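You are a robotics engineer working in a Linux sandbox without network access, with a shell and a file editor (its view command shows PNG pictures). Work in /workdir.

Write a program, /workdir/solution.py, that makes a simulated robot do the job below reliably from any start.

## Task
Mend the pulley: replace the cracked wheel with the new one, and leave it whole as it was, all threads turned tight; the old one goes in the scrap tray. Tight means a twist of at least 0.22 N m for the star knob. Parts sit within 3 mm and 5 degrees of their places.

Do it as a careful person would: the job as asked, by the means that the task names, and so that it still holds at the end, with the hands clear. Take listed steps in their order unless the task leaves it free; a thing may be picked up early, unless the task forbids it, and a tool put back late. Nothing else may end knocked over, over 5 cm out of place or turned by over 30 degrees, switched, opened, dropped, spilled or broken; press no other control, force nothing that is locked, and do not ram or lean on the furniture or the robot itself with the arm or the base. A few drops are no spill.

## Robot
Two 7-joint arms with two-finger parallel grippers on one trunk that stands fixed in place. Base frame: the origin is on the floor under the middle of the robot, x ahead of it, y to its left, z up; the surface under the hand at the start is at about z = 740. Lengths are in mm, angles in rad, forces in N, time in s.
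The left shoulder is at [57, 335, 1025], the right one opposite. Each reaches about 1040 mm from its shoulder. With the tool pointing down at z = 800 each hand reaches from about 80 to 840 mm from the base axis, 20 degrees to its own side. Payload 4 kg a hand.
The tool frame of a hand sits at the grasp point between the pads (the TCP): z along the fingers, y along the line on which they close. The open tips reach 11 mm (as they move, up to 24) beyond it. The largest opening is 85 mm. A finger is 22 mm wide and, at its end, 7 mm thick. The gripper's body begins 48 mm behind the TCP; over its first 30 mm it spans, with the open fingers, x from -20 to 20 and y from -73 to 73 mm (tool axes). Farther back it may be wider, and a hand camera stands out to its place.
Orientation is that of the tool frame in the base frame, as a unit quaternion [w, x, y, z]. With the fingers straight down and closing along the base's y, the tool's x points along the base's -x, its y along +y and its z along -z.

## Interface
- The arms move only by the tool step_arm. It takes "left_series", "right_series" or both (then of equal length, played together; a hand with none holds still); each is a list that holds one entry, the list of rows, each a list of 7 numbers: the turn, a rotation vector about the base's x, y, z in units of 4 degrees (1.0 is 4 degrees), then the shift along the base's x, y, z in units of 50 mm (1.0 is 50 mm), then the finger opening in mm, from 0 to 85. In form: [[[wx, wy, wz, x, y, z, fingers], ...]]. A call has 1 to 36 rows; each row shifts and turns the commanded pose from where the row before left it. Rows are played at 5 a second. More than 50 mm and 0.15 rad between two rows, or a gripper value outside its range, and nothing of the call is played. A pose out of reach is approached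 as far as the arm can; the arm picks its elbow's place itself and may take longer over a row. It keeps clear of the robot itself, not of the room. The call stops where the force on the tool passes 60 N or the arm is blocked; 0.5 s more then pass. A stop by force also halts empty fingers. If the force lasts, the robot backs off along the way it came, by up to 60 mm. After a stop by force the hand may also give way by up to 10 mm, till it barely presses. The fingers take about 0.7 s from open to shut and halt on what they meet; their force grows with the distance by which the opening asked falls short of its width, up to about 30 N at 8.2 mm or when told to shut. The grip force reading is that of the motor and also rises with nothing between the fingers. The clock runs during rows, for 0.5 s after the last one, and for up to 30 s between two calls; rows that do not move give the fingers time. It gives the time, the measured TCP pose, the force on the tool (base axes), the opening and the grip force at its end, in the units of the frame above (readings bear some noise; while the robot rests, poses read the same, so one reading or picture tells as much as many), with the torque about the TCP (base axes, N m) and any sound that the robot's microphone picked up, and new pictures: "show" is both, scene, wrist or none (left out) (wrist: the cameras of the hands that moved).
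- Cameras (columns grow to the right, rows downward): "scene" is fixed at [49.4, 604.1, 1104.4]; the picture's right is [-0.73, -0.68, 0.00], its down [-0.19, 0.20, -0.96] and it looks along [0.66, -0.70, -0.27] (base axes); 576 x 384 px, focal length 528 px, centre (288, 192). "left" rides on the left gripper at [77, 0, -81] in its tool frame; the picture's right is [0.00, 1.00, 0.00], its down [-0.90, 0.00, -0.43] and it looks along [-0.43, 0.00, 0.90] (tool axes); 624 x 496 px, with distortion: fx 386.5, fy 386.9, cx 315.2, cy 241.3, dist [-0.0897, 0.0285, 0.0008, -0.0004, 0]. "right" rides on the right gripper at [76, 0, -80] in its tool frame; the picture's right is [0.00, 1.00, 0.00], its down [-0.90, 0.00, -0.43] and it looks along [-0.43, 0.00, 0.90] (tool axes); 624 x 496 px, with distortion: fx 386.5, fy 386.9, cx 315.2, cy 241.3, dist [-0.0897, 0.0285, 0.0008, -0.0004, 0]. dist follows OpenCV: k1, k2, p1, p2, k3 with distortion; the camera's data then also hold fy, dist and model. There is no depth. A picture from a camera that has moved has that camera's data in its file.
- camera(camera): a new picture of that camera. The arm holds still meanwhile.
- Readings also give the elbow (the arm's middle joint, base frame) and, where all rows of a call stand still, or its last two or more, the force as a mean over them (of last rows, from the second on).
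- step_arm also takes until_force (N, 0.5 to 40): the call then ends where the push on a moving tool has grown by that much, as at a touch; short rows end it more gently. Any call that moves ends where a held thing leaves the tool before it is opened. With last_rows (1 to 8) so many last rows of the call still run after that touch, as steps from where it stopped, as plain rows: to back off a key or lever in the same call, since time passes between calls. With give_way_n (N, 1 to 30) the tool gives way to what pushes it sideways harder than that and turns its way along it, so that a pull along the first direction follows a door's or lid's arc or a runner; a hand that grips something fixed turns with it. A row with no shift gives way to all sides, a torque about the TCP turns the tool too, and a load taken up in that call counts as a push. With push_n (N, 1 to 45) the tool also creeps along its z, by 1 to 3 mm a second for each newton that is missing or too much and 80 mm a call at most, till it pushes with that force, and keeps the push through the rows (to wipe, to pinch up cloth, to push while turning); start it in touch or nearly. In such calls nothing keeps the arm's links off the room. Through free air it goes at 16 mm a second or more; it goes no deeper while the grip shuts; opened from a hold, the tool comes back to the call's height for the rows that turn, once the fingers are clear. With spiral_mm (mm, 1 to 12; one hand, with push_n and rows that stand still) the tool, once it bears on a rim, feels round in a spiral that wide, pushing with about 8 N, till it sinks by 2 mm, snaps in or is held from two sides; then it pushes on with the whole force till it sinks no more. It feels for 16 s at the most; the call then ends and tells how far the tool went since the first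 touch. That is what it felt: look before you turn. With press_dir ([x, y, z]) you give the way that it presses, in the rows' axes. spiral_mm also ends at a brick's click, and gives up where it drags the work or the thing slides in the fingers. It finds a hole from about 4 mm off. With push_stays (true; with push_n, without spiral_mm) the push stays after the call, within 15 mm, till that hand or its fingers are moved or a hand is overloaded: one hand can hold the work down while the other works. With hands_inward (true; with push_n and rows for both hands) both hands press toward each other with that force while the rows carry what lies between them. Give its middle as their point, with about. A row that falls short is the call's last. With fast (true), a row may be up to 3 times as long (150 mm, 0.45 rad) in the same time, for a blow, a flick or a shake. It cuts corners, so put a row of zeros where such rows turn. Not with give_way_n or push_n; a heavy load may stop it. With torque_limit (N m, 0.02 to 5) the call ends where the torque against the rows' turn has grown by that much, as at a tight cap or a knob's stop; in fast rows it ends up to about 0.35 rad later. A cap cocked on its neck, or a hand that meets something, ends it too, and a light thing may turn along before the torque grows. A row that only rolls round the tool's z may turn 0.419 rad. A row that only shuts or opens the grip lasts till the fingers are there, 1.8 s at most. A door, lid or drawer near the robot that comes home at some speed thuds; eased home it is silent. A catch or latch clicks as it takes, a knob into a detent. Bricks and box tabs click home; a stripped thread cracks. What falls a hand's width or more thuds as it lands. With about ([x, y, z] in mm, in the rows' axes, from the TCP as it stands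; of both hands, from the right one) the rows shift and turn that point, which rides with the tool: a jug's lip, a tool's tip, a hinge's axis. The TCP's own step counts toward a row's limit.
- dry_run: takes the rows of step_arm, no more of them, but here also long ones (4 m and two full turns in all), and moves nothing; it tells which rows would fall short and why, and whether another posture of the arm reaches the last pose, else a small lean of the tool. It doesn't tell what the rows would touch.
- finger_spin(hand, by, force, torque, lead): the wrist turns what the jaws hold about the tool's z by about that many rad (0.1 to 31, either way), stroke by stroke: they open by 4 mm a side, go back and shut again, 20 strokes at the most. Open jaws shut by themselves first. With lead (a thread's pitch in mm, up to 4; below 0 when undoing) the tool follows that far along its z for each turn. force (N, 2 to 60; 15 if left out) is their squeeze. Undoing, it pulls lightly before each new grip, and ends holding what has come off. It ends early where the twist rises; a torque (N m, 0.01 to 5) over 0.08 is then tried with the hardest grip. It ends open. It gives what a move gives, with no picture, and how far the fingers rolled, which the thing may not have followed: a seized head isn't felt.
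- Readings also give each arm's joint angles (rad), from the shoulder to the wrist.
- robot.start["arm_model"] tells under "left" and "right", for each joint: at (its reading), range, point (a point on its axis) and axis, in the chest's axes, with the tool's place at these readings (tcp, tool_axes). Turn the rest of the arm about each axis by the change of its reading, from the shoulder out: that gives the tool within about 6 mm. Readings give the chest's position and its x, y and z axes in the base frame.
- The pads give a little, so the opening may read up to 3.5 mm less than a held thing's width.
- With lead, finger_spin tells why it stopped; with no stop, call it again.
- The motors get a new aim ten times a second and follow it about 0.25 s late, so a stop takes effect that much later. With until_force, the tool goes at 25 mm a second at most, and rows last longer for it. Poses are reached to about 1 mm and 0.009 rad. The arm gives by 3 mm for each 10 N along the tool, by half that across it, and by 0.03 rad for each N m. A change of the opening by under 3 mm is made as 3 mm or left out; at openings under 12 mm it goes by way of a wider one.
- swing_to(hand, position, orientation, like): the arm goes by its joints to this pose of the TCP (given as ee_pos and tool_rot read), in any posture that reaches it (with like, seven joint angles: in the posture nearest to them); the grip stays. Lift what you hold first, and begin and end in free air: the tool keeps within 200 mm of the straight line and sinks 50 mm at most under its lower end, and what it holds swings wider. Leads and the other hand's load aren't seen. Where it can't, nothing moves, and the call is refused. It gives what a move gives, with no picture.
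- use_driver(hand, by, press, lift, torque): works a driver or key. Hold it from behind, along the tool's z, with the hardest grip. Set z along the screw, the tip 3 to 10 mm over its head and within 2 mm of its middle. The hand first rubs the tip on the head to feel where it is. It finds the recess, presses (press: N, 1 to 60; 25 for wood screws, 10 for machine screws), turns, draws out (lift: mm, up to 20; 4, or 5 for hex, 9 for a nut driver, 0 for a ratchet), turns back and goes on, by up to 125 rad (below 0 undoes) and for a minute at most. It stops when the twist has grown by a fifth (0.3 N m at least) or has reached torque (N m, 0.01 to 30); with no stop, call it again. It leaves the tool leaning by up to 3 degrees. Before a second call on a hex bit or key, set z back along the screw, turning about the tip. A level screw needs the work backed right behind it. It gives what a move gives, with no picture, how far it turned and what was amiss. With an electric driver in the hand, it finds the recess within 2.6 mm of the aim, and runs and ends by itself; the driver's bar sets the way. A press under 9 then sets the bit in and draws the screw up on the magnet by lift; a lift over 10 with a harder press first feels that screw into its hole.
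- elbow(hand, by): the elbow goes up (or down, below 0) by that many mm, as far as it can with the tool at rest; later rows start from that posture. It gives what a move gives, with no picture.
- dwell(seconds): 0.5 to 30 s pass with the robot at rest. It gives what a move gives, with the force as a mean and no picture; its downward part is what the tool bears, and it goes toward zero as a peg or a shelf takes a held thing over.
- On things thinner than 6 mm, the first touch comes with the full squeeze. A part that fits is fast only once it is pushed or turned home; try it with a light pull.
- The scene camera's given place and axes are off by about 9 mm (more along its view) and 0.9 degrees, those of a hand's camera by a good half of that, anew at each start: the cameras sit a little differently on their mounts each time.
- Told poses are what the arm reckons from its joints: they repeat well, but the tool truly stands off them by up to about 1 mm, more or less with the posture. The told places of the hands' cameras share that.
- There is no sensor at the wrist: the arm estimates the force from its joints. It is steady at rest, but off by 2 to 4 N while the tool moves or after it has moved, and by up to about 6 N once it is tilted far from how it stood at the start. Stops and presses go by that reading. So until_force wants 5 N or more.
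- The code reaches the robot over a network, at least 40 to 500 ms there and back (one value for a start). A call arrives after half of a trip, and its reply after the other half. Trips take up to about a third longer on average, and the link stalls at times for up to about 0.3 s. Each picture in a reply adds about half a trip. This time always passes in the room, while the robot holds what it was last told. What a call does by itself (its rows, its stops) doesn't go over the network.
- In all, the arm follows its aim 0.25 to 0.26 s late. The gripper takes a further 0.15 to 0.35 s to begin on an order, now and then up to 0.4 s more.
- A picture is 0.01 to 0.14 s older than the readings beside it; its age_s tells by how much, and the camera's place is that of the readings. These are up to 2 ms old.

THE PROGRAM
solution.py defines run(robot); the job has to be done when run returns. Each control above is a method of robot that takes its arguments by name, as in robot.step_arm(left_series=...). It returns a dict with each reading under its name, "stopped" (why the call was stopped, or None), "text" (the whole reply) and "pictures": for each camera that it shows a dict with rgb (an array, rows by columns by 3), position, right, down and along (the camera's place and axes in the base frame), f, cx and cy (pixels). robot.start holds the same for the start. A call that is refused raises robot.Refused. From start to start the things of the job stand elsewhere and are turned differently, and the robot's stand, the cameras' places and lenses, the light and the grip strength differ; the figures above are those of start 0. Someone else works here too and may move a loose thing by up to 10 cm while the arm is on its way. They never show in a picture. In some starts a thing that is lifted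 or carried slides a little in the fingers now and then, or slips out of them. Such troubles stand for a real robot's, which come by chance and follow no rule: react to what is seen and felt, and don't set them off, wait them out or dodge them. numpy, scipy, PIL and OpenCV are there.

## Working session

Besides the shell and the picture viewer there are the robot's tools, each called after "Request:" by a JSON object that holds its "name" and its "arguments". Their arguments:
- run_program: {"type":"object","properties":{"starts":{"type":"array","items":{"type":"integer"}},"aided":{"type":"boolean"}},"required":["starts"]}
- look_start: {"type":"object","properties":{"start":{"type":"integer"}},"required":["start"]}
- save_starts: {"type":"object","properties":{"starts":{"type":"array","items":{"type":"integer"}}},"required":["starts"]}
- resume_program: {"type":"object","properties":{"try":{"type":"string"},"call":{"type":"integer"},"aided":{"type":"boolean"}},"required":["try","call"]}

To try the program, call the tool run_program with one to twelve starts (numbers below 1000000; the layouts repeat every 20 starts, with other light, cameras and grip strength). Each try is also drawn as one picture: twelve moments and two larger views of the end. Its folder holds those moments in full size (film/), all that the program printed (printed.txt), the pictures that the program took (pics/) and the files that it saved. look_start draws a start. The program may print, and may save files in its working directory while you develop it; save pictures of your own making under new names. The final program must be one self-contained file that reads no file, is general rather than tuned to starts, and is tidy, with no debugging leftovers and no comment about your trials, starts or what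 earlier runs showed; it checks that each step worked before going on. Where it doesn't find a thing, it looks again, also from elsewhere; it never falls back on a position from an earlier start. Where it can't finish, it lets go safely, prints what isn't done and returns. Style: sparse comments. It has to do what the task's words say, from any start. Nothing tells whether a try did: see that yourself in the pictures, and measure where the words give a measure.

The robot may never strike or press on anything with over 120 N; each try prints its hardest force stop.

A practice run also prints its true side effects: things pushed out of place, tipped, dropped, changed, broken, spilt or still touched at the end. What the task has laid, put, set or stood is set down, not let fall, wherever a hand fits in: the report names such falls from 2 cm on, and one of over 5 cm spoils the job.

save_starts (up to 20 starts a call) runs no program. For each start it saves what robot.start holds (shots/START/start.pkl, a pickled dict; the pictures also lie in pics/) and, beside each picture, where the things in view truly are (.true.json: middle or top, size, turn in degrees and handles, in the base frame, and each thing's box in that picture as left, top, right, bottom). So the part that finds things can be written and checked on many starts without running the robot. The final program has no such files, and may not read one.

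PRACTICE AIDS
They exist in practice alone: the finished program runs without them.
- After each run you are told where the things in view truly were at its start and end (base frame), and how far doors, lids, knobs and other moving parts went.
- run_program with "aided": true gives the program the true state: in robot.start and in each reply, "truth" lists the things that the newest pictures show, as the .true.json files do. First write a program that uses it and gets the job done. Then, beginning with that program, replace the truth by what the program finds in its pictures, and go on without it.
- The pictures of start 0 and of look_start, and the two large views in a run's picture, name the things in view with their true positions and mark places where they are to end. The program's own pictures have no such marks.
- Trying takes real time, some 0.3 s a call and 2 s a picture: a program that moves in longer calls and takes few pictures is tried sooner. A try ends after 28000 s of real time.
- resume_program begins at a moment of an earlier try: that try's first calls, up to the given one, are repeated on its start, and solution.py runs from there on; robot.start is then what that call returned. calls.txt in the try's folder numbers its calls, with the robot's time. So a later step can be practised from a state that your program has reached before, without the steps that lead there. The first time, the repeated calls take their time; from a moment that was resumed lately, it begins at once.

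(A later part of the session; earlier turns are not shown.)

```bash
cd /workdir && ls && wc -l src/*.py && cat src/a_geom.py src/b_see.py
```

```text
__pycache__
build.sh
dev_cam.py
dev_dims.py
dev_dims2.py
dev_l.py
dev_log.py
dev_m.py
dev_mock.py
dev_mont.py
dev_truth.py
dev_v.py
exp.py
lib0.py
pics
runs
shots
solution.py
src
start0
t1.py
view
  247 src/a_geom.py
  165 src/b_see.py
   78 src/c_find.py
  154 src/d_arm.py
  160 src/e_bench.py
  102 src/f_plan.py
  436 src/g_job.py
 1342 total
"""Mend the pulley: strip it down to the cracked wheel, swap that for the new one, and build it up again."""
from collections import namedtuple
from functools import cached_property, lru_cache, partial
from itertools import product

import cv2
import numpy as np
from scipy import ndimage
from scipy.optimize import least_squares
from scipy.spatial.transform import Rotation

TABLE = 740.0
UP = np.array([0.0, 0.0, 1.0])


class Trouble(Exception):
    """A step did not work."""


class Lost(Trouble):
    """A part is nowhere to be seen."""


# ---------------------------------------------------------------- poses

def turn(vector):
    return cv2.Rodrigues(np.asarray(vector, float))[0]


def turn_vector(matrix):
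    return Rotation.from_matrix(matrix).as_rotvec()


def about_z(degrees):
    return turn(UP * np.radians(degrees))


def pose(position=(0, 0, 0), rotation=np.eye(3)):
    result = np.eye(4)
    result[:3, :3], result[:3, 3] = rotation, position
    return result


def inverse(frame):
    return pose(-frame[:3, :3].T @ frame[:3, 3], frame[:3, :3].T)


def apply(frame, points):
    return np.asarray(points, float) @ frame[:3, :3].T + frame[:3, 3]


def nudge(six):
    return pose(six[:3], turn(np.radians(six[3:6])))


def heading(vector):
    return np.degrees(np.arctan2(vector[1], vector[0]))


def tilt(frame):
    return np.degrees(np.arccos(np.clip(frame[2, 2], -1, 1)))


def unit(vectors):
    return vectors / (np.linalg.norm(vectors, axis=-1, keepdims=True) + 1e-9)


def circle(count):
    angles = np.arange(count) * 2 * np.pi / count
    return np.c_[np.cos(angles), np.sin(angles), np.zeros(count)]


def apart(a, b):
    return np.linalg.norm(np.asarray(a)[..., :2] - np.asarray(b)[..., :2], axis=-1)


def shifted(frame, shift):
    return pose(frame[:3, 3] + shift, frame[:3, :3])


# ---------------------------------------------------------------- shapes

class Slab:
    """A rounded rectangle or a star, extruded from z0 to z1, with round holes given as (x, radius)."""

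    def __init__(self, a, b, corner, z0, z1, frame=np.eye(4), holes=(), lobes=0, step=2.5, drawn=True, solid=True):
        self.half, self.corner, self.z0, self.z1 = np.array([a, b], float), corner, z0, z1
        self.frame, self.back = frame, inverse(frame)
        self.holes, self.lobes, self.step, self.drawn, self.solid = holes, lobes, step, drawn, solid
        self.rim, self.normals = self._outline()

    def flat_distance(self, xy):
        q = np.abs(xy) - (self.half - self.corner)
        outside = np.hypot(np.maximum(q[..., 0], 0), np.maximum(q[..., 1], 0))
        distance = outside + np.minimum(np.maximum(q[..., 0], q[..., 1]), 0) - self.corner
        if self.lobes:
            distance = distance + self.lobes * (1 - np.cos(6 * np.arctan2(xy[..., 1], xy[..., 0])))
        return distance

    def _outline(self):
        angles = np.linspace(0, 2 * np.pi, 2001)
        rays = np.c_[np.cos(angles), np.sin(angles)] * self.half
        scale = np.ones(len(rays))
        for k in range(1, 18):
            scale -= np.sign(self.flat_distance(rays * scale[:, None])) / 2 ** k
        dense = rays * scale[:, None]
        run = np.r_[0, np.cumsum(np.linalg.norm(np.diff(dense, axis=0), axis=1))]
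        picks = np.searchsorted(run, np.linspace(0, run[-1], max(12, int(run[-1] / self.step)), endpoint=False))
        along = unit(dense[picks + 1] - dense[picks])
        return dense[picks], np.c_[along[:, 1], -along[:, 0]]

    def distance(self, points):
        local = apply(self.back, points)
        flat = self.flat_distance(local[..., :2])
        if not self.solid:
            flat = np.abs(flat + 2) - 2
        high = np.maximum(self.z0 - local[..., 2], local[..., 2] - self.z1)
        return np.hypot(np.maximum(flat, 0), np.maximum(high, 0)) + np.minimum(np.maximum(flat, high), 0)

    def hides(self, points, eye):
        start = apply(self.back, points)
        ray = apply(self.back, eye) - start + 1e-9
        low = (np.r_[-self.half, self.z0 + 0.3] - start) / ray
        high = (np.r_[self.half, self.z1 - 0.3] - start) / ray
        near, far = np.maximum(np.minimum(low, high).max(1), 0), np.minimum(np.maximum(low, high).min(1), 1)
        hit = far > near
        if hit.any():
            inside = start[hit, :2] + ray[hit, :2] * np.linspace(near[hit], far[hit], 7)[..., None]
            hit[hit] = (self.flat_distance(inside) < -0.4).any(0)
        return hit

    def edges(self, eye):
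        """Points and tangents of the outline as seen from the eye."""
        eye = apply(self.back, eye)
        facing = ((eye[:2] - self.rim) * self.normals).sum(1) > 0
        tangents = np.c_[-self.normals[:, 1], self.normals[:, 0], np.zeros(len(facing))]
        points, ways = [], []
        for z, cap_seen in ((self.z0, eye[2] < self.z0), (self.z1, eye[2] > self.z1)):
            keep = facing != cap_seen
            points.append(np.c_[self.rim[keep], np.full(keep.sum(), z)])
            ways.append(tangents[keep])
            for x, radius in self.holes if cap_seen else ():
                spokes = circle(16 + int(radius / 2))
                points.append(radius * spokes + (x, 0, z))
                ways.append(np.cross(UP, spokes))
        heights = np.arange(self.z0 + self.step, self.z1 - 1, self.step)
        for xy in self.rim[facing != np.roll(facing, 1)]:
            points.append(np.c_[np.tile(xy, (len(heights), 1)), heights])
            ways.append(np.tile(UP, (len(heights), 1)))
        return apply(self.frame, np.vstack(points)), np.vstack(ways) @ self.frame[:3, :3].T

    def hull(self):
        rims = [np.c_[self.rim, np.full(len(self.rim), z)] for z in (self.z0, self.z1)]
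        return apply(self.frame, np.vstack(rims))

    def core(self):
        """Points just inside the rim, which show the slab's colour from any side."""
        inner = (self.rim * (1 - np.minimum(4 / self.half, 0.3)))[::3]
        return apply(self.frame, np.c_[inner, np.full(len(inner), (self.z0 + self.z1) / 2)])


def disc(radius, z0, z1, x=0.0, **options):
    return Slab(radius, radius, radius, z0, z1, pose((x, 0, 0)), **options)


STUD = 58.0
STUD_HOLES = [(-STUD, 5.4), (STUD, 5.4)]
SHAPES = {
    'nest': [Slab(28.4, 38, 1, 0, 5, pose((side * 98, 0, 0)), step=4) for side in (-1, 1)],
    'frame': [Slab(112.5, 25, 25, 0, 4, step=5)] + [disc(r, z0, z1, side * STUD) for side in (-1, 1)
                                                   for r, z0, z1 in ((12, 4, 8), (7, 8, 50), (5, 50, 78))],
    'wheel': [disc(45, 0, 3, step=4), disc(37, 3, 17.5, drawn=False), disc(45, 17.5, 21, holes=[(0, 35)], step=4),
              disc(15, 19, 32, holes=[(0, 7.4), (0, 12)])],
    'ring': [disc(12.5, 0, 9, holes=[(0, 7.4)], step=2)],
    'plate': [Slab(112.5, 25, 25, 0, 4, holes=STUD_HOLES, step=4), Slab(22, 7, 1, 4, 12, step=4)],
    'spacer': [disc(11.5, 0, 9, holes=[(0, 5.4)], step=2)],
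    'hanger': [Slab(72.5, 14.5, 14.5, 0, 4, holes=STUD_HOLES, step=3),
               Slab(18.5, 18.5, 18.5, -4, 4, pose((0, 0, 23), turn((np.pi / 2, 0, 0))), holes=[(0, 8.5)]),
               Slab(20.5, 4, 1, 4, 23, drawn=False)],
    'knob': [disc(10, 0, 10.5), disc(17.7, 10.5, 22.5, lobes=2, step=2)],
    'tray': [Slab(117.5, 67.5, 15, 0, 4, step=8), Slab(117.5, 67.5, 15, 33, 34, step=6, solid=False)],
}


class Part:
    """A thing of the job, with its pose as last seen: origin in the middle of its foot, z up its axis."""

    def __init__(self, name, kind, tint, seat=(0, 0)):
        self.name, self.kind, self.tint = name, kind, tint
        self.seat = pose((seat[0], 0, seat[1]))
        self.pose, self.mounted, self.lost = None, False, True
        self.slabs = SHAPES[kind]
        self.hull = np.vstack([slab.hull() for slab in self.slabs])
        self.core = np.vstack([slab.core() for slab in self.slabs])
        self.length, self.width, self.height = self.hull.max(0)
        self.round = self.length < 1.5 * self.width

    @property
    def at(self):
        return self.pose[:3, 3]

    @property
    def middle(self):
        return apply(self.pose, UP * self.height / 2)

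    @property
    def points(self):
        return apply(self.pose, self.hull)

    def edges(self, eye):
        pieces = [slab.edges(apply(inverse(self.pose), eye)) for slab in self.slabs if slab.drawn]
        points, tangents = np.vstack([p for p, _ in pieces]), np.vstack([t for _, t in pieces])
        keep = ~self.hides(apply(self.pose, points), eye)
        return points[keep], tangents[keep]

    def hides(self, points, eye):
        back = inverse(self.pose)
        points, eye = apply(back, points), apply(back, eye)
        return np.any([slab.hides(points, eye) for slab in self.slabs if slab.solid], axis=0)

    def distance(self, points):
        local = apply(inverse(self.pose), points)
        return np.min([slab.distance(local) for slab in self.slabs], axis=0)


def tip_reach(opening):
    """How far the fingertips stand beyond the TCP."""
    return np.interp(opening, [0, 10, 24, 32, 40, 50, 60, 85], [23.4, 23.8, 23.4, 22.8, 22, 20.5, 18.3, 10.8])


def finger_boxes(opening):
    """Lower and upper corners, in the tool frame, of boxes that cover the fingers."""
    tip, inner = tip_reach(opening), opening / 2
    one = [((-11, inner, tip - 38), (11, inner + 7.5, tip)),
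           ((-11, inner + 5, tip - 40), (11, inner + 14, tip - 12)),
           ((-19, inner, -60), (19, inner + 24, tip - 38)),
           ((-19, inner, -80), (19, max(inner + 32, 62), tip - 52))]
    boxes = [(np.array(low, float), np.array(high, float)) for low, high in one]
    return boxes + [(np.array([a[0], -b[1], a[2]]), np.array([b[0], -a[1], b[2]])) for a, b in boxes]


def box_points(low, high, step):
    axes = [np.linspace(a, b, int((b - a) / step) + 2) for a, b in zip(low, high)]
    points = np.stack(np.meshgrid(*axes), -1).reshape(-1, 3)
    return points[((points == low) | (points == high)).any(1)]


# ---------------------------------------------------------------- measuring in pictures

class Shot:
    """A picture from a hand's camera. mount holds the measured error of that camera's told pose."""

    def __init__(self, picture, mount, tool, opening):
        self.told = pose(picture['position'], np.column_stack([picture[k] for k in ('right', 'down', 'along')]))
        self.mount, self.tool, self.opening = mount, tool, opening
        self.focal = np.array([picture['f'], picture.get('fy', picture['f'])])
        self.centre = np.array([picture['cx'], picture['cy']])
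        self.lens = np.asarray(picture.get('dist', np.zeros(5)), float)
        smooth = cv2.GaussianBlur(np.asarray(picture['rgb'], np.float32), (0, 0), 0.8)
        self.colour = smooth / table_colour(smooth)

    @property
    def camera(self):
        return self.told @ nudge(self.mount)

    def project(self, points):
        local = apply(inverse(self.camera), points)
        depth = np.maximum(local[..., 2], 1.0)
        x, y = np.clip(local[..., 0] / depth, -1.3, 1.3), np.clip(local[..., 1] / depth, -1.3, 1.3)
        k1, k2, p1, p2, k3 = self.lens
        r2 = np.minimum(x * x + y * y, 1.7)
        gain = 1 + r2 * (k1 + r2 * (k2 + r2 * k3))
        bent = np.stack([x * gain + 2 * p1 * x * y + p2 * (r2 + 2 * x * x),
                         y * gain + 2 * p2 * x * y + p1 * (r2 + 2 * y * y)], -1)
        return bent * self.focal + self.centre

    def shows(self, points, blockers=()):
        """Which points lie in the picture, behind neither a finger nor one of the given parts."""
        pixels, eye = self.project(points), self.camera[:3, 3]
        seen = ((pixels > 4) & (pixels < np.array(self.colour.shape[1::-1]) - 5)).all(-1)
        start = apply(inverse(self.tool), points)
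        ray = apply(inverse(self.tool), eye) - start + 1e-9
        for low, high in finger_boxes(self.opening):
            a, b = (low - 1 - start) / ray, (high + 1 - start) / ray
            seen &= np.maximum(np.minimum(a, b).max(-1), 0) > np.minimum(np.maximum(a, b).min(-1), 1)
        for part in blockers:
            if seen.any():
                seen[seen] = ~part.hides(points[seen], eye)
        return seen

    @cached_property
    def window(self):
        """1 at the pixels that look past the fingers."""
        mask = np.zeros(self.colour.shape[:2], np.uint8)
        mask[1:-1, 1:-1] = 1
        for low, high in finger_boxes(self.opening):
            outline = self.project(apply(self.tool, box_points(low - 1.5, high + 1.5, 12)))
            cv2.fillConvexPoly(mask, cv2.convexHull(outline.astype(np.int32)), 0)
        return cv2.erode(mask, np.ones((7, 7))).astype(np.float32)


def sample(image, pixels):
    grid = pixels[None] if pixels.ndim == 2 else pixels
    values = cv2.remap(image, np.ascontiguousarray(grid, np.float32), None, cv2.INTER_LINEAR,
                       borderMode=cv2.BORDER_REPLICATE)
    return values[0] if pixels.ndim == 2 else values


def table_colour(image):
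    """The commonest bright, nearly grey colour."""
    pixels = image[::4, ::4].reshape(-1, 3) + 1
    greyness = pixels.min(1) / pixels.max(1)
    pixels = pixels[greyness >= min(0.6, np.median(greyness))]
    light = pixels.sum(1)
    return np.median(pixels[light > 0.7 * np.percentile(light, 90)], axis=0)


def likeness(colours, tint):
    """From 0 to 1: how well colours, taken relative to the table's, fit a tint."""
    red, green, blue = np.moveaxis(colours + 0.03, -1, 0)
    if tint == 'red':
        return np.interp(red / green, [1.15, 1.45], [0, 1]) * np.interp(blue / green, [0.6, 0.8], [0, 1])
    if tint == 'yellow':
        return np.interp(blue / green, [0.68, 0.88], [1, 0]) * np.interp(red / green, [1.4, 1.7], [1, 0])
    grey = np.interp(red / green, [1.15, 1.4], [1, 0]) * np.interp(blue / green, [0.6, 0.8], [0, 1])
    return grey * (np.interp(green, [0.5, 0.7], [1, 0]) if tint == 'dark' else np.interp(green, [0.35, 0.55], [0, 1]))


def visible_edges(part, shot, scene):
    points, tangents = part.edges(shot.camera[:3, 3])
    keep = shot.shows(apply(part.pose, points), [other for other in scene if other is not part])
    return points[keep], tangents[keep]


def nearest_edges(shot, frame, points, tangents, reach):
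    """For each model point: the likeliest edge in the picture, its normal, its weight and how far off it lies."""
    pixels = shot.project(apply(frame, points))
    along = unit(shot.project(apply(frame, points + 0.2 * tangents)) - pixels)
    across = np.c_[along[:, 1], -along[:, 0]]
    offsets = np.arange(-reach - 1.5, reach + 1.6, 0.5)
    line = pixels[:, None] + offsets[None, :, None] * across[:, None]
    colour = np.mean([sample(shot.colour, line + k * along[:, None]) for k in (-1.2, 0, 1.2)], axis=0)
    slope = np.linalg.norm(colour[:, 4:] - colour[:, :-4], axis=-1)
    before, middle, after, offsets = slope[:, :-2], slope[:, 1:-1], slope[:, 2:], offsets[3:-3]
    contrast = middle / (colour[:, 3:-3].mean(-1) + 0.15)
    strength = ((middle >= before) & (middle > after)) * contrast ** 2 / (contrast ** 2 + 0.09 ** 2)
    best = np.argmax(strength * contrast ** 0.3 * np.exp(-(offsets / reach) ** 2), axis=1)
    pick = np.arange(len(best)), best
    curve = np.minimum(before[pick] - 2 * middle[pick] + after[pick], -1e-6)
    miss = offsets[best] + 0.5 * np.clip(0.5 * (before[pick] - after[pick]) / curve, -0.5, 0.5)
    return pixels + miss[:, None] * across, across, strength[pick], miss


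def adjust(parts, shots, scene, arrange, spread, reaches):
    """Fit the parts' edges to the pictures. arrange(numbers) moves the parts; spread says how freely."""
    free = np.diag(np.asarray(spread, float))[np.flatnonzero(spread)]
    numbers = np.zeros(len(free))
    for reach in reaches:
        arrange(numbers @ free)
        matches = []
        for shot in shots:
            for part in parts:
                points, tangents = visible_edges(part, shot, scene)
                if len(points):
                    matches.append((shot, part, points) + nearest_edges(shot, part.pose, points, tangents, reach))
        if not matches:
            break

        def misses(trial):
            arrange(trial @ free)
            return np.concatenate([((shot.project(apply(part.pose, points)) - found) * across).sum(1)
                                   for shot, part, points, found, across, _, _ in matches])

        trust = np.concatenate([match[5] for match in matches])
        error = misses(numbers)
        slope = np.column_stack([(misses(numbers + 0.002 * axis) - error) / 0.002 for axis in np.eye(len(free))])
        step = np.zeros(len(free))
        for scale in np.geomspace(reach / 2, max(0.5, reach / 8), 6):
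            weight = trust / (1 + ((error + slope @ step) / scale) ** 2)
            step = -np.linalg.solve(slope.T @ (slope * weight[:, None]) + np.eye(len(free)),
                                    slope.T @ (weight * error) + numbers)
        numbers = numbers + step
    arrange(numbers @ free)


def refine(parts, shots, scene, spread, reaches=(8, 5, 3), axes=np.eye(3)):
    """Move the parts, as one body, to where the pictures show them."""
    pivot = pose(parts[0].middle, axes)
    rest = [inverse(pivot) @ part.pose for part in parts]

    def arrange(numbers):
        for part, place in zip(parts, rest):
            part.pose = pivot @ nudge(numbers) @ place

    adjust(parts, shots, scene, arrange, spread, reaches)


def support(part, shots, scene):
    """From 0 to 1: how well the pictures bear out the part's outline and colour."""
    outline, colour = [], []
    for shot in shots:
        points, tangents = visible_edges(part, shot, scene)
        if len(points):
            _, _, weight, miss = nearest_edges(shot, part.pose, points, tangents, 3)
            outline.extend(weight * np.exp(-(miss / 1.3) ** 2))
        core = apply(part.pose, part.core)
        core = core[shot.shows(core, [other for other in scene if other is not part])]
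        if len(core):
            colour.extend(likeness(sample(shot.colour, shot.project(core)), part.tint))
    return np.sum(outline) / max(len(outline), 25) * min(1, np.mean(colour or [0]) / 0.7)
```

```bash
cd /workdir && cat src/c_find.py src/d_arm.py
```

```text
# ---------------------------------------------------------------- searching in pictures

class Survey:
    """Edges and colour of the pictures, laid on level planes over a patch of the table."""
    LAYER = 3.0

    def __init__(self, shots, tint, centre, radius, cell):
        self.shots, self.tint, self.cell = shots, tint, cell
        line = np.arange(-radius, radius + cell, cell)
        self.grid = np.stack(np.meshgrid(line + centre[0], line + centre[1], [0.0], indexing='ij'), -1)[:, :, 0]
        self.layers = {}

    def layer(self, z):
        """Edge strength with doubled direction, as complex numbers, and likeness to the tint."""
        level = round(z / self.LAYER)
        if level not in self.layers:
            edge, like, count = 0, 0, 0
            for shot in self.shots:
                pixels = shot.project(self.grid + UP * level * self.LAYER)
                seen, colour = sample(shot.window, pixels), sample(shot.colour, pixels)
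                dx, dy = np.gradient(np.log(colour + 0.15), axis=(0, 1))
                tensor = ((dx + 1j * dy) ** 2).sum(-1)
                edge += seen * tensor / (np.abs(tensor) + 0.06 ** 2)
                like += seen * likeness(colour, self.tint).astype(np.float32)
                count += seen
            count = np.maximum(count, 1)
            self.layers[level] = ndimage.gaussian_filter(edge / count, 0.7), like / count
        return self.layers[level]

    def gather(self, channel, points, weights):
        size = len(self.grid)
        total = np.zeros((size, size), np.float32)
        for (x, y, z), weight in zip(points, weights):
            i, j = round(x / self.cell), round(y / self.cell)
            source = self.layer(z)[channel][max(i, 0):size + min(i, 0), max(j, 0):size + min(j, 0)]
            total[max(-i, 0):size + min(-i, 0), max(-j, 0):size + min(-j, 0)] += (source * weight).real
        return total / len(points)

    def candidates(self, part, attitudes, count, taken=()):
        """The likeliest poses of the part. attitudes are poses over the origin; taken are parts in the way."""
        model, found = Part(part.name, part.kind, part.tint), []
        for model.pose in attitudes:
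            points, tangents = model.edges(UP * 1e5)
            thin = slice(None, None, 1 + len(points) // 90)
            way = tangents[thin] @ model.pose[:3, :3].T
            score = self.gather(0, apply(model.pose, points[thin]), np.complex64(-(way[:, 0] - 1j * way[:, 1]) ** 2))
            core = apply(model.pose, model.core[::1 + len(model.core) // 24])
            score *= self.gather(1, core, [1] * len(core))
            peaks = np.argwhere((score == cv2.dilate(score, np.ones((11, 11)))) & (score > 0.08))
            for i, j in peaks[np.argsort(-score[tuple(peaks.T)])[:8]]:
                found.append((score[i, j], shifted(model.pose, self.grid[i, j])))
        chosen = []
        for _, frame in sorted(found, key=lambda pair: -pair[0]):
            core = apply(frame, part.core)
            if any(np.abs(frame - other)[:3, 2:] .max(0) @ (15, 1) < 6 for other in chosen):
                continue
            if not any((other.distance(core) < 0).mean() > 0.2 for other in taken):
                chosen.append(frame)
            if len(chosen) == count:
                break
        return chosen


def resting(part, lean, spin, floor=TABLE):
    """The pose, over the origin, of the part leaning about its x and turned about the vertical."""
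    rotation = about_z(spin) @ turn((np.radians(lean), 0, 0))
    return pose(UP * (floor - (part.hull @ rotation[2]).min()), rotation)


def attitudes(part, leans, floor=TABLE):
    result = []
    for lean in leans:
        level = lean % 180 == 0
        period = 360 if not level else 60 if part.kind == 'knob' else 1 if part.round else 180
        result += [resting(part, lean, spin, floor) for spin in np.arange(0, period, min(15, 300 / part.length))]
    return result


# ---------------------------------------------------------------- arms

DOWN = np.diag([-1.0, 1.0, -1.0])
HAND_LENGTH = 309.5
FULL_STRETCH = 731.0
WRIST_TURN = 155.0


def hand_pose(position, yaw, lean=(0, 0, 0)):
    return pose(position, turn(lean) @ about_z(yaw) @ DOWN)


def yaw_and_lean(tool):
    lean = unit(np.cross(-UP, tool[:3, 2])) * np.arccos(np.clip(-tool[2, 2], -1, 1))
    return heading(turn(-lean) @ -tool[:3, 0]), lean


@lru_cache(maxsize=None)
def hand_points(opening):
    """Points, in the tool frame, on the fingers, the gripper's body and the camera."""
    fingers = [box_points(low, high, 5 if high[2] > 0 else 9) for low, high in finger_boxes(opening)]
    body = box_points((-42, -42, -200), (42, 42, -78), 20)
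    camera = box_points((40, -26, -125), (102, 26, -62), 12)
    return np.vstack(fingers + [body, camera])


class Arm:
    def __init__(self, robot, side):
        self.robot, self.side = robot, side
        self.sign = 1 if side == 'left' else -1
        self.shoulder = np.add(robot.start['chest position'], (60, 330 * self.sign, 0))
        self.mount = np.zeros(6)
        self.load = self.held = self.held_width = None
        self.read(robot.start)
        self.aim, self.opening = self.tool, min(self.width, 85)

    def read(self, reply):
        w, x, y, z = reply[self.side + '_tool_rot']
        self.tool = pose(reply[self.side + '_ee_pos'], Rotation.from_quat([x, y, z, w]).as_matrix())
        self.width = reply[self.side + '_gripper_width']
        self.twist = reply[self.side + '_wrist_torque'][2]
        self.joints = reply[self.side + '_joint angles']

    def easy_yaw(self, position):
        """The hand's yaw there with the last joint in the middle of its range."""
        return heading(position[:3] - self.shoulder) + 180

    def wound(self, tool):
        """How far the wrist is turned from the middle of its range."""
        return (yaw_and_lean(tool)[0] - self.easy_yaw(tool[:, 3]) + 180) % 360 - 180

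    def stretch(self, tool):
        return np.linalg.norm(tool[:3, 3] - HAND_LENGTH * tool[:3, 2] - self.shoulder)

    def stance(self, position, wound):
        """A pose at that place, leaning outward no more than it takes to reach it."""
        position = np.asarray(position, float)
        axis = unit(np.cross(position - self.shoulder, UP))
        for angle in np.radians(np.arange(0, 50, 0.5)):
            tool = hand_pose(position, self.easy_yaw(position) + wound, axis * angle)
            if self.stretch(tool) < FULL_STRETCH - 7:
                return tool
        return self.stance(position - 30 * unit(position - self.shoulder) * (1, 1, 0), wound)

    def path(self, goal, via=None, step=20):
        """Poses from here to the goal that keep the wrist inside its range."""
        (yaw, lean), start, end = yaw_and_lean(self.aim), self.aim[:3, 3], goal[:3, 3]
        felt = self.easy_yaw(start) - self.sign * np.degrees(self.joints[6])
        yaw += 360 * round((felt - yaw) / 360)
        swing, tip = self.easy_yaw(end) + self.wound(goal) - yaw, yaw_and_lean(goal)[1] - lean
        corners = np.array([start, end if via is None else via, end])
        run = np.r_[0, np.cumsum(np.linalg.norm(np.diff(corners, axis=0), axis=1) + 1e-6)]
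        count = 1 + int(max(run[-1] / step, (np.radians(abs(swing)) + np.linalg.norm(tip)) / 0.135))
        return [hand_pose([np.interp(t * run[-1], run, line) for line in corners.T], yaw + t * swing, lean + t * tip)
                for t in np.linspace(0, 1, count + 1)]

    def rows_through(self, poses, step):
        rows = []
        for a, b in zip([self.aim] + poses, poses):
            spin, shift = turn_vector(b[:3, :3] @ a[:3, :3].T), b[:3, 3] - a[:3, 3]
            count = 1 + int(max(np.linalg.norm(shift) / step, np.linalg.norm(spin) / 0.145))
            rows += [[*np.degrees(spin) / 4 / count, *shift / 50 / count, self.opening]] * count
        return rows

    def play(self, rows, **options):
        """Play the rows; tell why they were stopped, if they were."""
        stopped = None
        while rows and not stopped:
            batch, rows = np.array(rows[:36], float), rows[36:]
            try:
                reply = self.robot.step_arm(**{self.side + '_series': [batch.tolist()]}, **options)
            except self.robot.Refused as refusal:
                raise Trouble(f'a move was refused: {refusal}')
            self.read(reply)
            stopped, self.opening = reply['stopped'], batch[-1, 6]
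            for row in batch:
                self.aim = pose(self.aim[:3, 3] + 50 * row[3:6], turn(np.radians(4 * row[:3])) @ self.aim[:3, :3])
            if stopped and 'line' in stopped:
                way = unit(batch[:, 3:6].sum(0))
                self.aim = shifted(self.aim, way * (way @ (self.tool - self.aim)[:3, 3]))
            if stopped and 'line' not in stopped or self.off(self.aim) > 4:
                self.aim = self.tool
            if self.load and (self.width < 0.6 * self.held_width or 'left the tool' in (stopped or '')):
                part, self.load = self.load, None
                part.pose, part.lost = self.tool @ self.held, True
                raise Trouble(f'the {part.name} slipped out of the fingers')
            if self.load:
                self.load.pose = self.tool @ self.held
        return stopped

    def off(self, goal):
        """How far the hand is from that pose, a degree counting as two millimetres."""
        error = inverse(goal) @ self.tool
        return max(np.linalg.norm(error[:3, 3]), 2 * np.degrees(np.linalg.norm(turn_vector(error[:3, :3]))))

    def follow(self, poses, step=30):
        """Move through free air."""
        for leg in (poses, poses[-1:], poses[-1:]):
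            stopped = self.play(self.rows_through(leg, step))
            if stopped:
                raise Trouble(f'the {self.side} arm was stopped: {stopped}')
            error = inverse(self.aim) @ self.tool
            self.aim = self.aim @ pose(0.35 * error[:3, 3], turn(0.35 * turn_vector(error[:3, :3])))
            if self.off(poses[-1]) < 2.2:
                return
        raise Trouble(f'the {self.side} arm did not get there')

    def feel(self, goal, step=4, force=7):
        """Move straight and gently; tell how far short of the goal a touch stopped the hand."""
        short = np.inf
        for _ in range(4):
            if not self.play(self.rows_through([goal], step), until_force=force):
                return 0
            before, short = short, np.linalg.norm((goal - self.tool)[:3, 3])
            if before - short < 1.2:
                break
        return short

    def fingers(self, opening):
        self.play([[0, 0, 0, 0, 0, 0, opening]])

    def let_go(self):
        self.load = None
        self.fingers(min(self.width + 14, 85))

    def roll_rows(self, degrees, opening, rise=0.0):
        count = 1 + int(abs(degrees) / 23.5)
        return [[*-self.aim[:3, 2] * degrees / 4 / count, 0, 0, rise / 50 / count, opening]] * count

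    def look(self):
        picture = self.robot.camera(camera=self.side)['pictures'][self.side]
        return Shot(picture, self.mount, self.tool, self.width)
```

```bash
cd /workdir && cat src/e_bench.py src/f_plan.py
```

```text
# ---------------------------------------------------------------- what lies where

STUD_TOP = TABLE + 79
SEEN = 0.3
LEANS = {'knob': (0, 54, 90, 180), 'hanger': (0, 106), 'spacer': (0, 90), 'ring': (0, 90),
         'wheel': (0,), 'plate': (0,), 'tray': (0,)}


class Chart:
    """A map of the table."""
    LOW, HIGH = np.array([150, -700]), np.array([1150, 850])

    def __init__(self, cell, value):
        self.cell = cell
        self.values = np.full(((self.HIGH - self.LOW) // cell).astype(int), value, np.float32)

    def cells(self, points):
        return np.clip(np.round((points[..., :2] - self.LOW) / self.cell), 0, np.array(self.values.shape) - 1).astype(np.int32)

    def points(self):
        xy = np.moveaxis(np.indices(self.values.shape), 0, -1) * self.cell + self.LOW
        return np.dstack([xy, np.full(self.values.shape, TABLE)])

    def __call__(self, points):
        cells = self.cells(np.asarray(points))
        return self.values[cells[..., 0], cells[..., 1]]


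class Bench:
    """The parts, and the bare table between them. The frame's x points to the stud of the cracked wheel."""

    def __init__(self):
        self.nest = Part('nest', 'nest', 'dark')
        self.frame = Part('frame', 'frame', 'red')
        self.old = Part('cracked wheel', 'wheel', 'pale', (STUD, 8))
        self.new = Part('new wheel', 'wheel', 'dark', (STUD, 8))
        self.sound = Part('sound wheel', 'wheel', 'dark', (-STUD, 8))
        self.rings = [Part('thrust ring', 'ring', 'yellow', (x, 40)) for x in (STUD, -STUD)]
        self.plate = Part('side plate', 'plate', 'red', (0, 50))
        self.spacers = [Part('spacer', 'spacer', 'pale', (x, 54)) for x in (STUD, -STUD)]
        self.hanger = Part('hanger', 'hanger', 'pale', (0, 63))
        self.knobs = [Part('star knob', 'knob', 'dark', (x, 67)) for x in (STUD, -STUD)]
        self.tray = Part('scrap tray', 'tray', 'yellow')
        whole = [self.frame, self.old, self.sound, *self.rings, self.plate, *self.spacers, self.hanger, *self.knobs]
        for part in whole:
            part.mounted = True
        self.parts = whole + [self.nest, self.new, self.tray]
        self.room = Chart(5, 100)

    @property
    def scene(self):
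        return [part for part in self.parts if not part.lost]

    @property
    def pulley(self):
        return [part for part in self.scene if part.mounted]

    def place_pulley(self, frame):
        for part in self.parts:
            if part.mounted or part is self.nest:
                part.pose, part.lost = frame @ part.seat, False

    def seat(self, part):
        return self.frame.pose @ part.seat

    def relief(self, margin, without=None, cell=1):
        """The height of whatever is known to stand on the table, grown sideways by the margin."""
        chart = Chart(cell, TABLE)
        hulls = [(apply(part.pose, slab.hull()), slab.solid)
                 for part in self.scene if part is not without for slab in part.slabs]
        for points, solid in sorted(hulls, key=lambda pair: pair[0][:, 2].max()):
            outline, top = cv2.convexHull(chart.cells(points)[:, ::-1].copy()), points[:, 2].max()
            cv2.polylines(chart.values, [outline], True, top, max(1, round(2 * margin / cell)))
            if solid:
                cv2.fillConvexPoly(chart.values, outline, top)
        return chart

    def chart_room(self, shots):
        """Map how far each place is from anything that is not bare table."""
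        points, seen, marked = self.room.points(), False, False
        for shot in shots:
            colour = cv2.GaussianBlur(shot.colour, (0, 0), 1.2) + 0.02
            green = colour[..., 1]
            rough = cv2.morphologyEx(np.log(green), cv2.MORPH_GRADIENT, np.ones((5, 5))) > 0.13
            odd = rough | (green < 0.55) | (np.abs(colour / green[..., None] - 1).max(-1) > 0.12)
            pixels = shot.project(points)
            inside = sample(shot.window, pixels) > 0.99
            seen, marked = seen | inside, marked | inside & (sample(odd.astype(np.float32), pixels) > 0.5)
        self.room.values = ndimage.distance_transform_edt(seen & ~marked) * self.room.cell

    def spots(self, part, attitude):
        """Free places for the part in that attitude, the handiest first."""
        points = self.room.points()
        gap = Chart(self.room.cell, 0)
        gap.values = ndimage.distance_transform_edt(self.relief(0, part, gap.cell).values <= TABLE) * gap.cell
        spine = np.linspace(-1, 1, 7)[:, None] * attitude[:3, 0] * (0 if part.round else part.length - part.width)
        spare = np.min([np.minimum(self.room(points + step) - 8, gap(points + step)) for step in spine], axis=0)
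        spare -= part.width
        cost = apart(points, self.seat(part)[:, 3]) + 2 * np.maximum(points[..., 0] - self.frame.at[0] + 40, 0)
        cost += np.where(spare < 14, np.inf, 10 * np.maximum(28 - spare, 0))
        for _ in range(12):
            best = np.unravel_index(np.argmin(cost), cost.shape)
            if np.isfinite(cost[best]):
                yield shifted(attitude, points[best] * (1, 1, 0))
            cost[apart(points, points[best]) < 55] = np.inf

    def forbid(self, place):
        self.room.values = np.minimum(self.room.values, apart(self.room.points(), place))

    def measure(self, part, shots):
        """Fit the part to the pictures from about where it is; tell how well it fits."""
        scene, tries = self.scene, []
        for spin in (0, -20, 20) if part.kind == 'knob' else (0,):
            tries.append(part.pose @ pose(rotation=about_z(spin)))
        for i, part.pose in enumerate(tries):
            refine([part], shots, scene, (5, 5, 1, 0, 0, 5), (12, 7))
            refine([part], shots, scene, (3, 3, 3, 5, 5, 5), (6, 4, 3))
            tries[i] = support(part, shots, scene), part.pose
        part.pose = max(tries, key=lambda pair: pair[0])[1]
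        if part.kind in ('ring', 'spacer') and tilt(part.pose) > 90:
            part.pose = part.pose @ pose(UP * part.height, turn((np.pi, 0, 0)))
        if tilt(part.pose) < 8 and np.abs(part.hull[:, :2] @ part.pose[2, :2]).max() < 1.8:
            part.pose = pose(part.middle - UP * part.height / 2, about_z(heading(part.pose[:, 0])))
            refine([part], shots, scene, (2, 2, 2, 0, 0, 2), (4, 3))
        return support(part, shots, scene)

    def measure_pulley(self, shots):
        firm = [part for part in self.pulley if part.kind != 'knob']
        before = self.frame.pose
        refine(firm, shots, self.scene, (3, 3, 1, 0, 0, 2), (10, 6, 4, 3))
        for part in self.pulley:
            if part not in firm:
                part.pose = self.frame.pose @ inverse(before) @ part.pose
        return max(support(part, shots, self.scene) for part in firm)

    def calibrate(self, mount, shots):
        """Find the error of a camera's told pose, and the pulley's place, from views of the whole pulley."""
        start, yaw, outlines = self.frame.pose, heading(self.frame.pose[:, 0]), []
        guesses = [resting(self.plate, 0, yaw + spin, self.plate.at[2]) for spin in range(-6, 7, 2)]
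        for shot in shots:
            for frame in Survey([shot], 'red', self.frame.at, 150, 2).candidates(self.plate, guesses, 1):
                outlines.append((shot, shot.project(apply(frame, self.plate.core / 2))))

        def arrange(numbers):
            mount[:] = numbers[:6]
            self.place_pulley(start @ nudge((*numbers[6:8], 0, 0, 0, numbers[8])))

        def misses(numbers):
            arrange(numbers)
            points = apply(self.plate.pose, self.plate.core / 2)
            return np.concatenate([numbers / spread] + [(shot.project(points) - seen).ravel() / 8 for shot, seen in outlines])

        spread = np.array([6, 6, 6, 0.7, 0.7, 0.7, 15, 15, 4])
        rough = least_squares(misses, np.zeros(9), loss='soft_l1', x_scale=spread).x
        firm = [part for part in self.pulley if part.kind != 'knob']
        adjust(firm, shots, self.scene, lambda numbers: arrange(rough + numbers), spread, (12, 9, 6, 4, 3, 3))
        refine([self.nest], shots, self.scene, (1, 1, 0, 0, 0, 1))
        return min(support(self.plate, [shot], self.scene) for shot in shots)


# ---------------------------------------------------------------- choosing grips

# Height of the grip on the part, its width, how far the fingertips pass it, and its turns about the part's axis.
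ANY = range(0, 360, 15)
GRIPS = {'knob': [(17, 34.5, 8.6, ANY)], 'wheel': [(27, 29.5, 4.5, ANY)], 'ring': [(4.5, 25, 2.9, ANY)],
         'spacer': [(4.5, 23, 2.9, ANY)], 'plate': [(8, 14, 2.6, (0, 180))],
         'hanger': [(23, 8, 14, (0, 180)), (21, 38, 4, (90, 270))]}
Plan = namedtuple('Plan', 'arm width start end goal final')


def lean_of(tool):
    return 180 - tilt(tool)


class Planner:
    """Finds an arm and a grip that can take a part from where it lies to a goal."""

    def __init__(self, bench, arms, part):
        self.bench, self.arms, self.part = bench, arms, part
        self.relief = bench.relief(2, part)

    def effort(self, arm, tool):
        stretch = arm.stretch(shifted(tool, UP * max(20, STUD_TOP + 45 - tool[2, 3])))
        lean, wound = lean_of(tool), arm.wound(tool)
        if stretch > FULL_STRETCH or lean > 58 or abs(wound) > WRIST_TURN - max(lean - 25, 0):
            return np.inf
        crowded = max(0, 40 - self.bench.room(apply(tool, (105, 0, -80)))) / 8 + 6 * max(tool[0, 0] - 0.2, 0)
        return lean + max(stretch - 690, 0) / 8 + crowded + abs(wound) / 100

    def gap(self, tool, width):
        """How far the hand, shut and open, stays above everything else."""
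        points = apply(tool, np.vstack([hand_points(round(width)), hand_points(round(width + 14))]))
        return (points[:, 2] - self.relief(points)).min()

    @cached_property
    def grips(self):
        part, options = self.part, []
        upright = tilt(part.pose) < 3
        for rank, arm in enumerate(self.arms):
            first = heading(part.pose[:3, :3].T @ (-arm.tool[:3, 0] if upright else UP)) if part.round else 0
            for height, width, depth, spins in GRIPS[part.kind][:1 if upright else None]:
                for spin, pitch in product(spins, range(-30, 31, 3) if upright else range(-180, 180, 6)):
                    grip = pose(UP * height, about_z(first + spin) @ DOWN @ turn((0, np.radians(pitch), 0)))
                    tool = part.pose @ grip @ pose(UP * (depth - tip_reach(width)))
                    if abs(tool[2, 1]) < 0.6 and tool[2, 2] < -0.5:
                        cost = self.effort(arm, tool) + abs(pitch) / 2 + 100 * abs(tool[2, 1]) + 2.5 * rank
                        options.append((cost + abs(arm.wound(tool) - arm.wound(arm.tool)) / 90, arm, width, tool))
        return sorted((option for option in options if np.isfinite(option[0])), key=lambda option: option[0])

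    def cleared(self, tool, width):
        """The grip, raised a little if the fingertips need it; None if there is no room for the hand."""
        gap = self.gap(tool, width)
        for rise in np.arange(0, 2.1 + 11 * np.sin(np.radians(lean_of(tool)))):
            raised = shifted(tool, UP * rise)
            if gap + rise > 0.7 and self.part.distance(apply(raised, hand_points(round(width + 8)))).min() > 1:
                return raised
        return None

    def ending(self, arm, width, start, goal, slack=0.0):
        """The easiest pose of the hand that brings the part, gripped at start, to the goal."""
        grip, ends = inverse(self.part.pose) @ start, []
        if self.part.round:
            goal = goal @ pose(rotation=about_z(-heading(grip[:, 1])))
        flips = (0, 180) if tilt(goal) > 3 else (0,)
        for spin, flip in product(ANY if self.part.round or slack > 5 else (0,), flips):
            turned = pose(goal[:3, 3], about_z(spin) @ goal[:3, :3] @ about_z(flip))
            end = turned @ grip
            ends.append((self.effort(arm, end) + abs(arm.wound(end) - arm.wound(start)) / 90, end, turned))
        for cost, end, turned in sorted(ends, key=lambda option: option[0]):
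            if np.isfinite(cost):
                rise = max(0, 0.3 - self.gap(end, width))
                if rise <= slack:
                    return shifted(end, UP * rise), shifted(turned, UP * rise)
        return None

    def plan(self, goal, final, slack=0.0):
        ranked = []
        for cost, arm, width, tool in self.grips:
            pitch = lean_of(inverse(self.part.pose) @ tool)
            if abs(pitch - tilt(goal)) < (13 if final else 56):
                far = arm.stretch(hand_pose((*goal[:2, 3], STUD_TOP + 45), 0))
                if far < FULL_STRETCH + 5 * pitch:
                    ranked.append((cost + max(far - 690, 0) / 8, arm, width, tool))
        for _, arm, width, tool in sorted(ranked, key=lambda option: option[0])[:60]:
            start = self.cleared(tool, width)
            ending = None if start is None else self.ending(arm, width, start, goal, slack)
            if ending:
                return Plan(arm, width, start, *ending, final)
        return None

    def aside(self):
        """A plan that sets the part on a free place, as nearly upright as one grip can bring it."""
        part, now = self.part, tilt(self.part.pose)
        for lean in [0] + [lean for lean in (25, 54, 90) if lean < now - 20] + [now]:
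            attitude = resting(part, lean, heading(self.bench.frame.pose[:, 0]))
            for spot in self.bench.spots(part, attitude):
                plan = self.plan(spot, False, 10 if now > 20 else 3)
                if plan:
                    return plan
        raise Trouble(f'no hand can get at the {part.name}')
```

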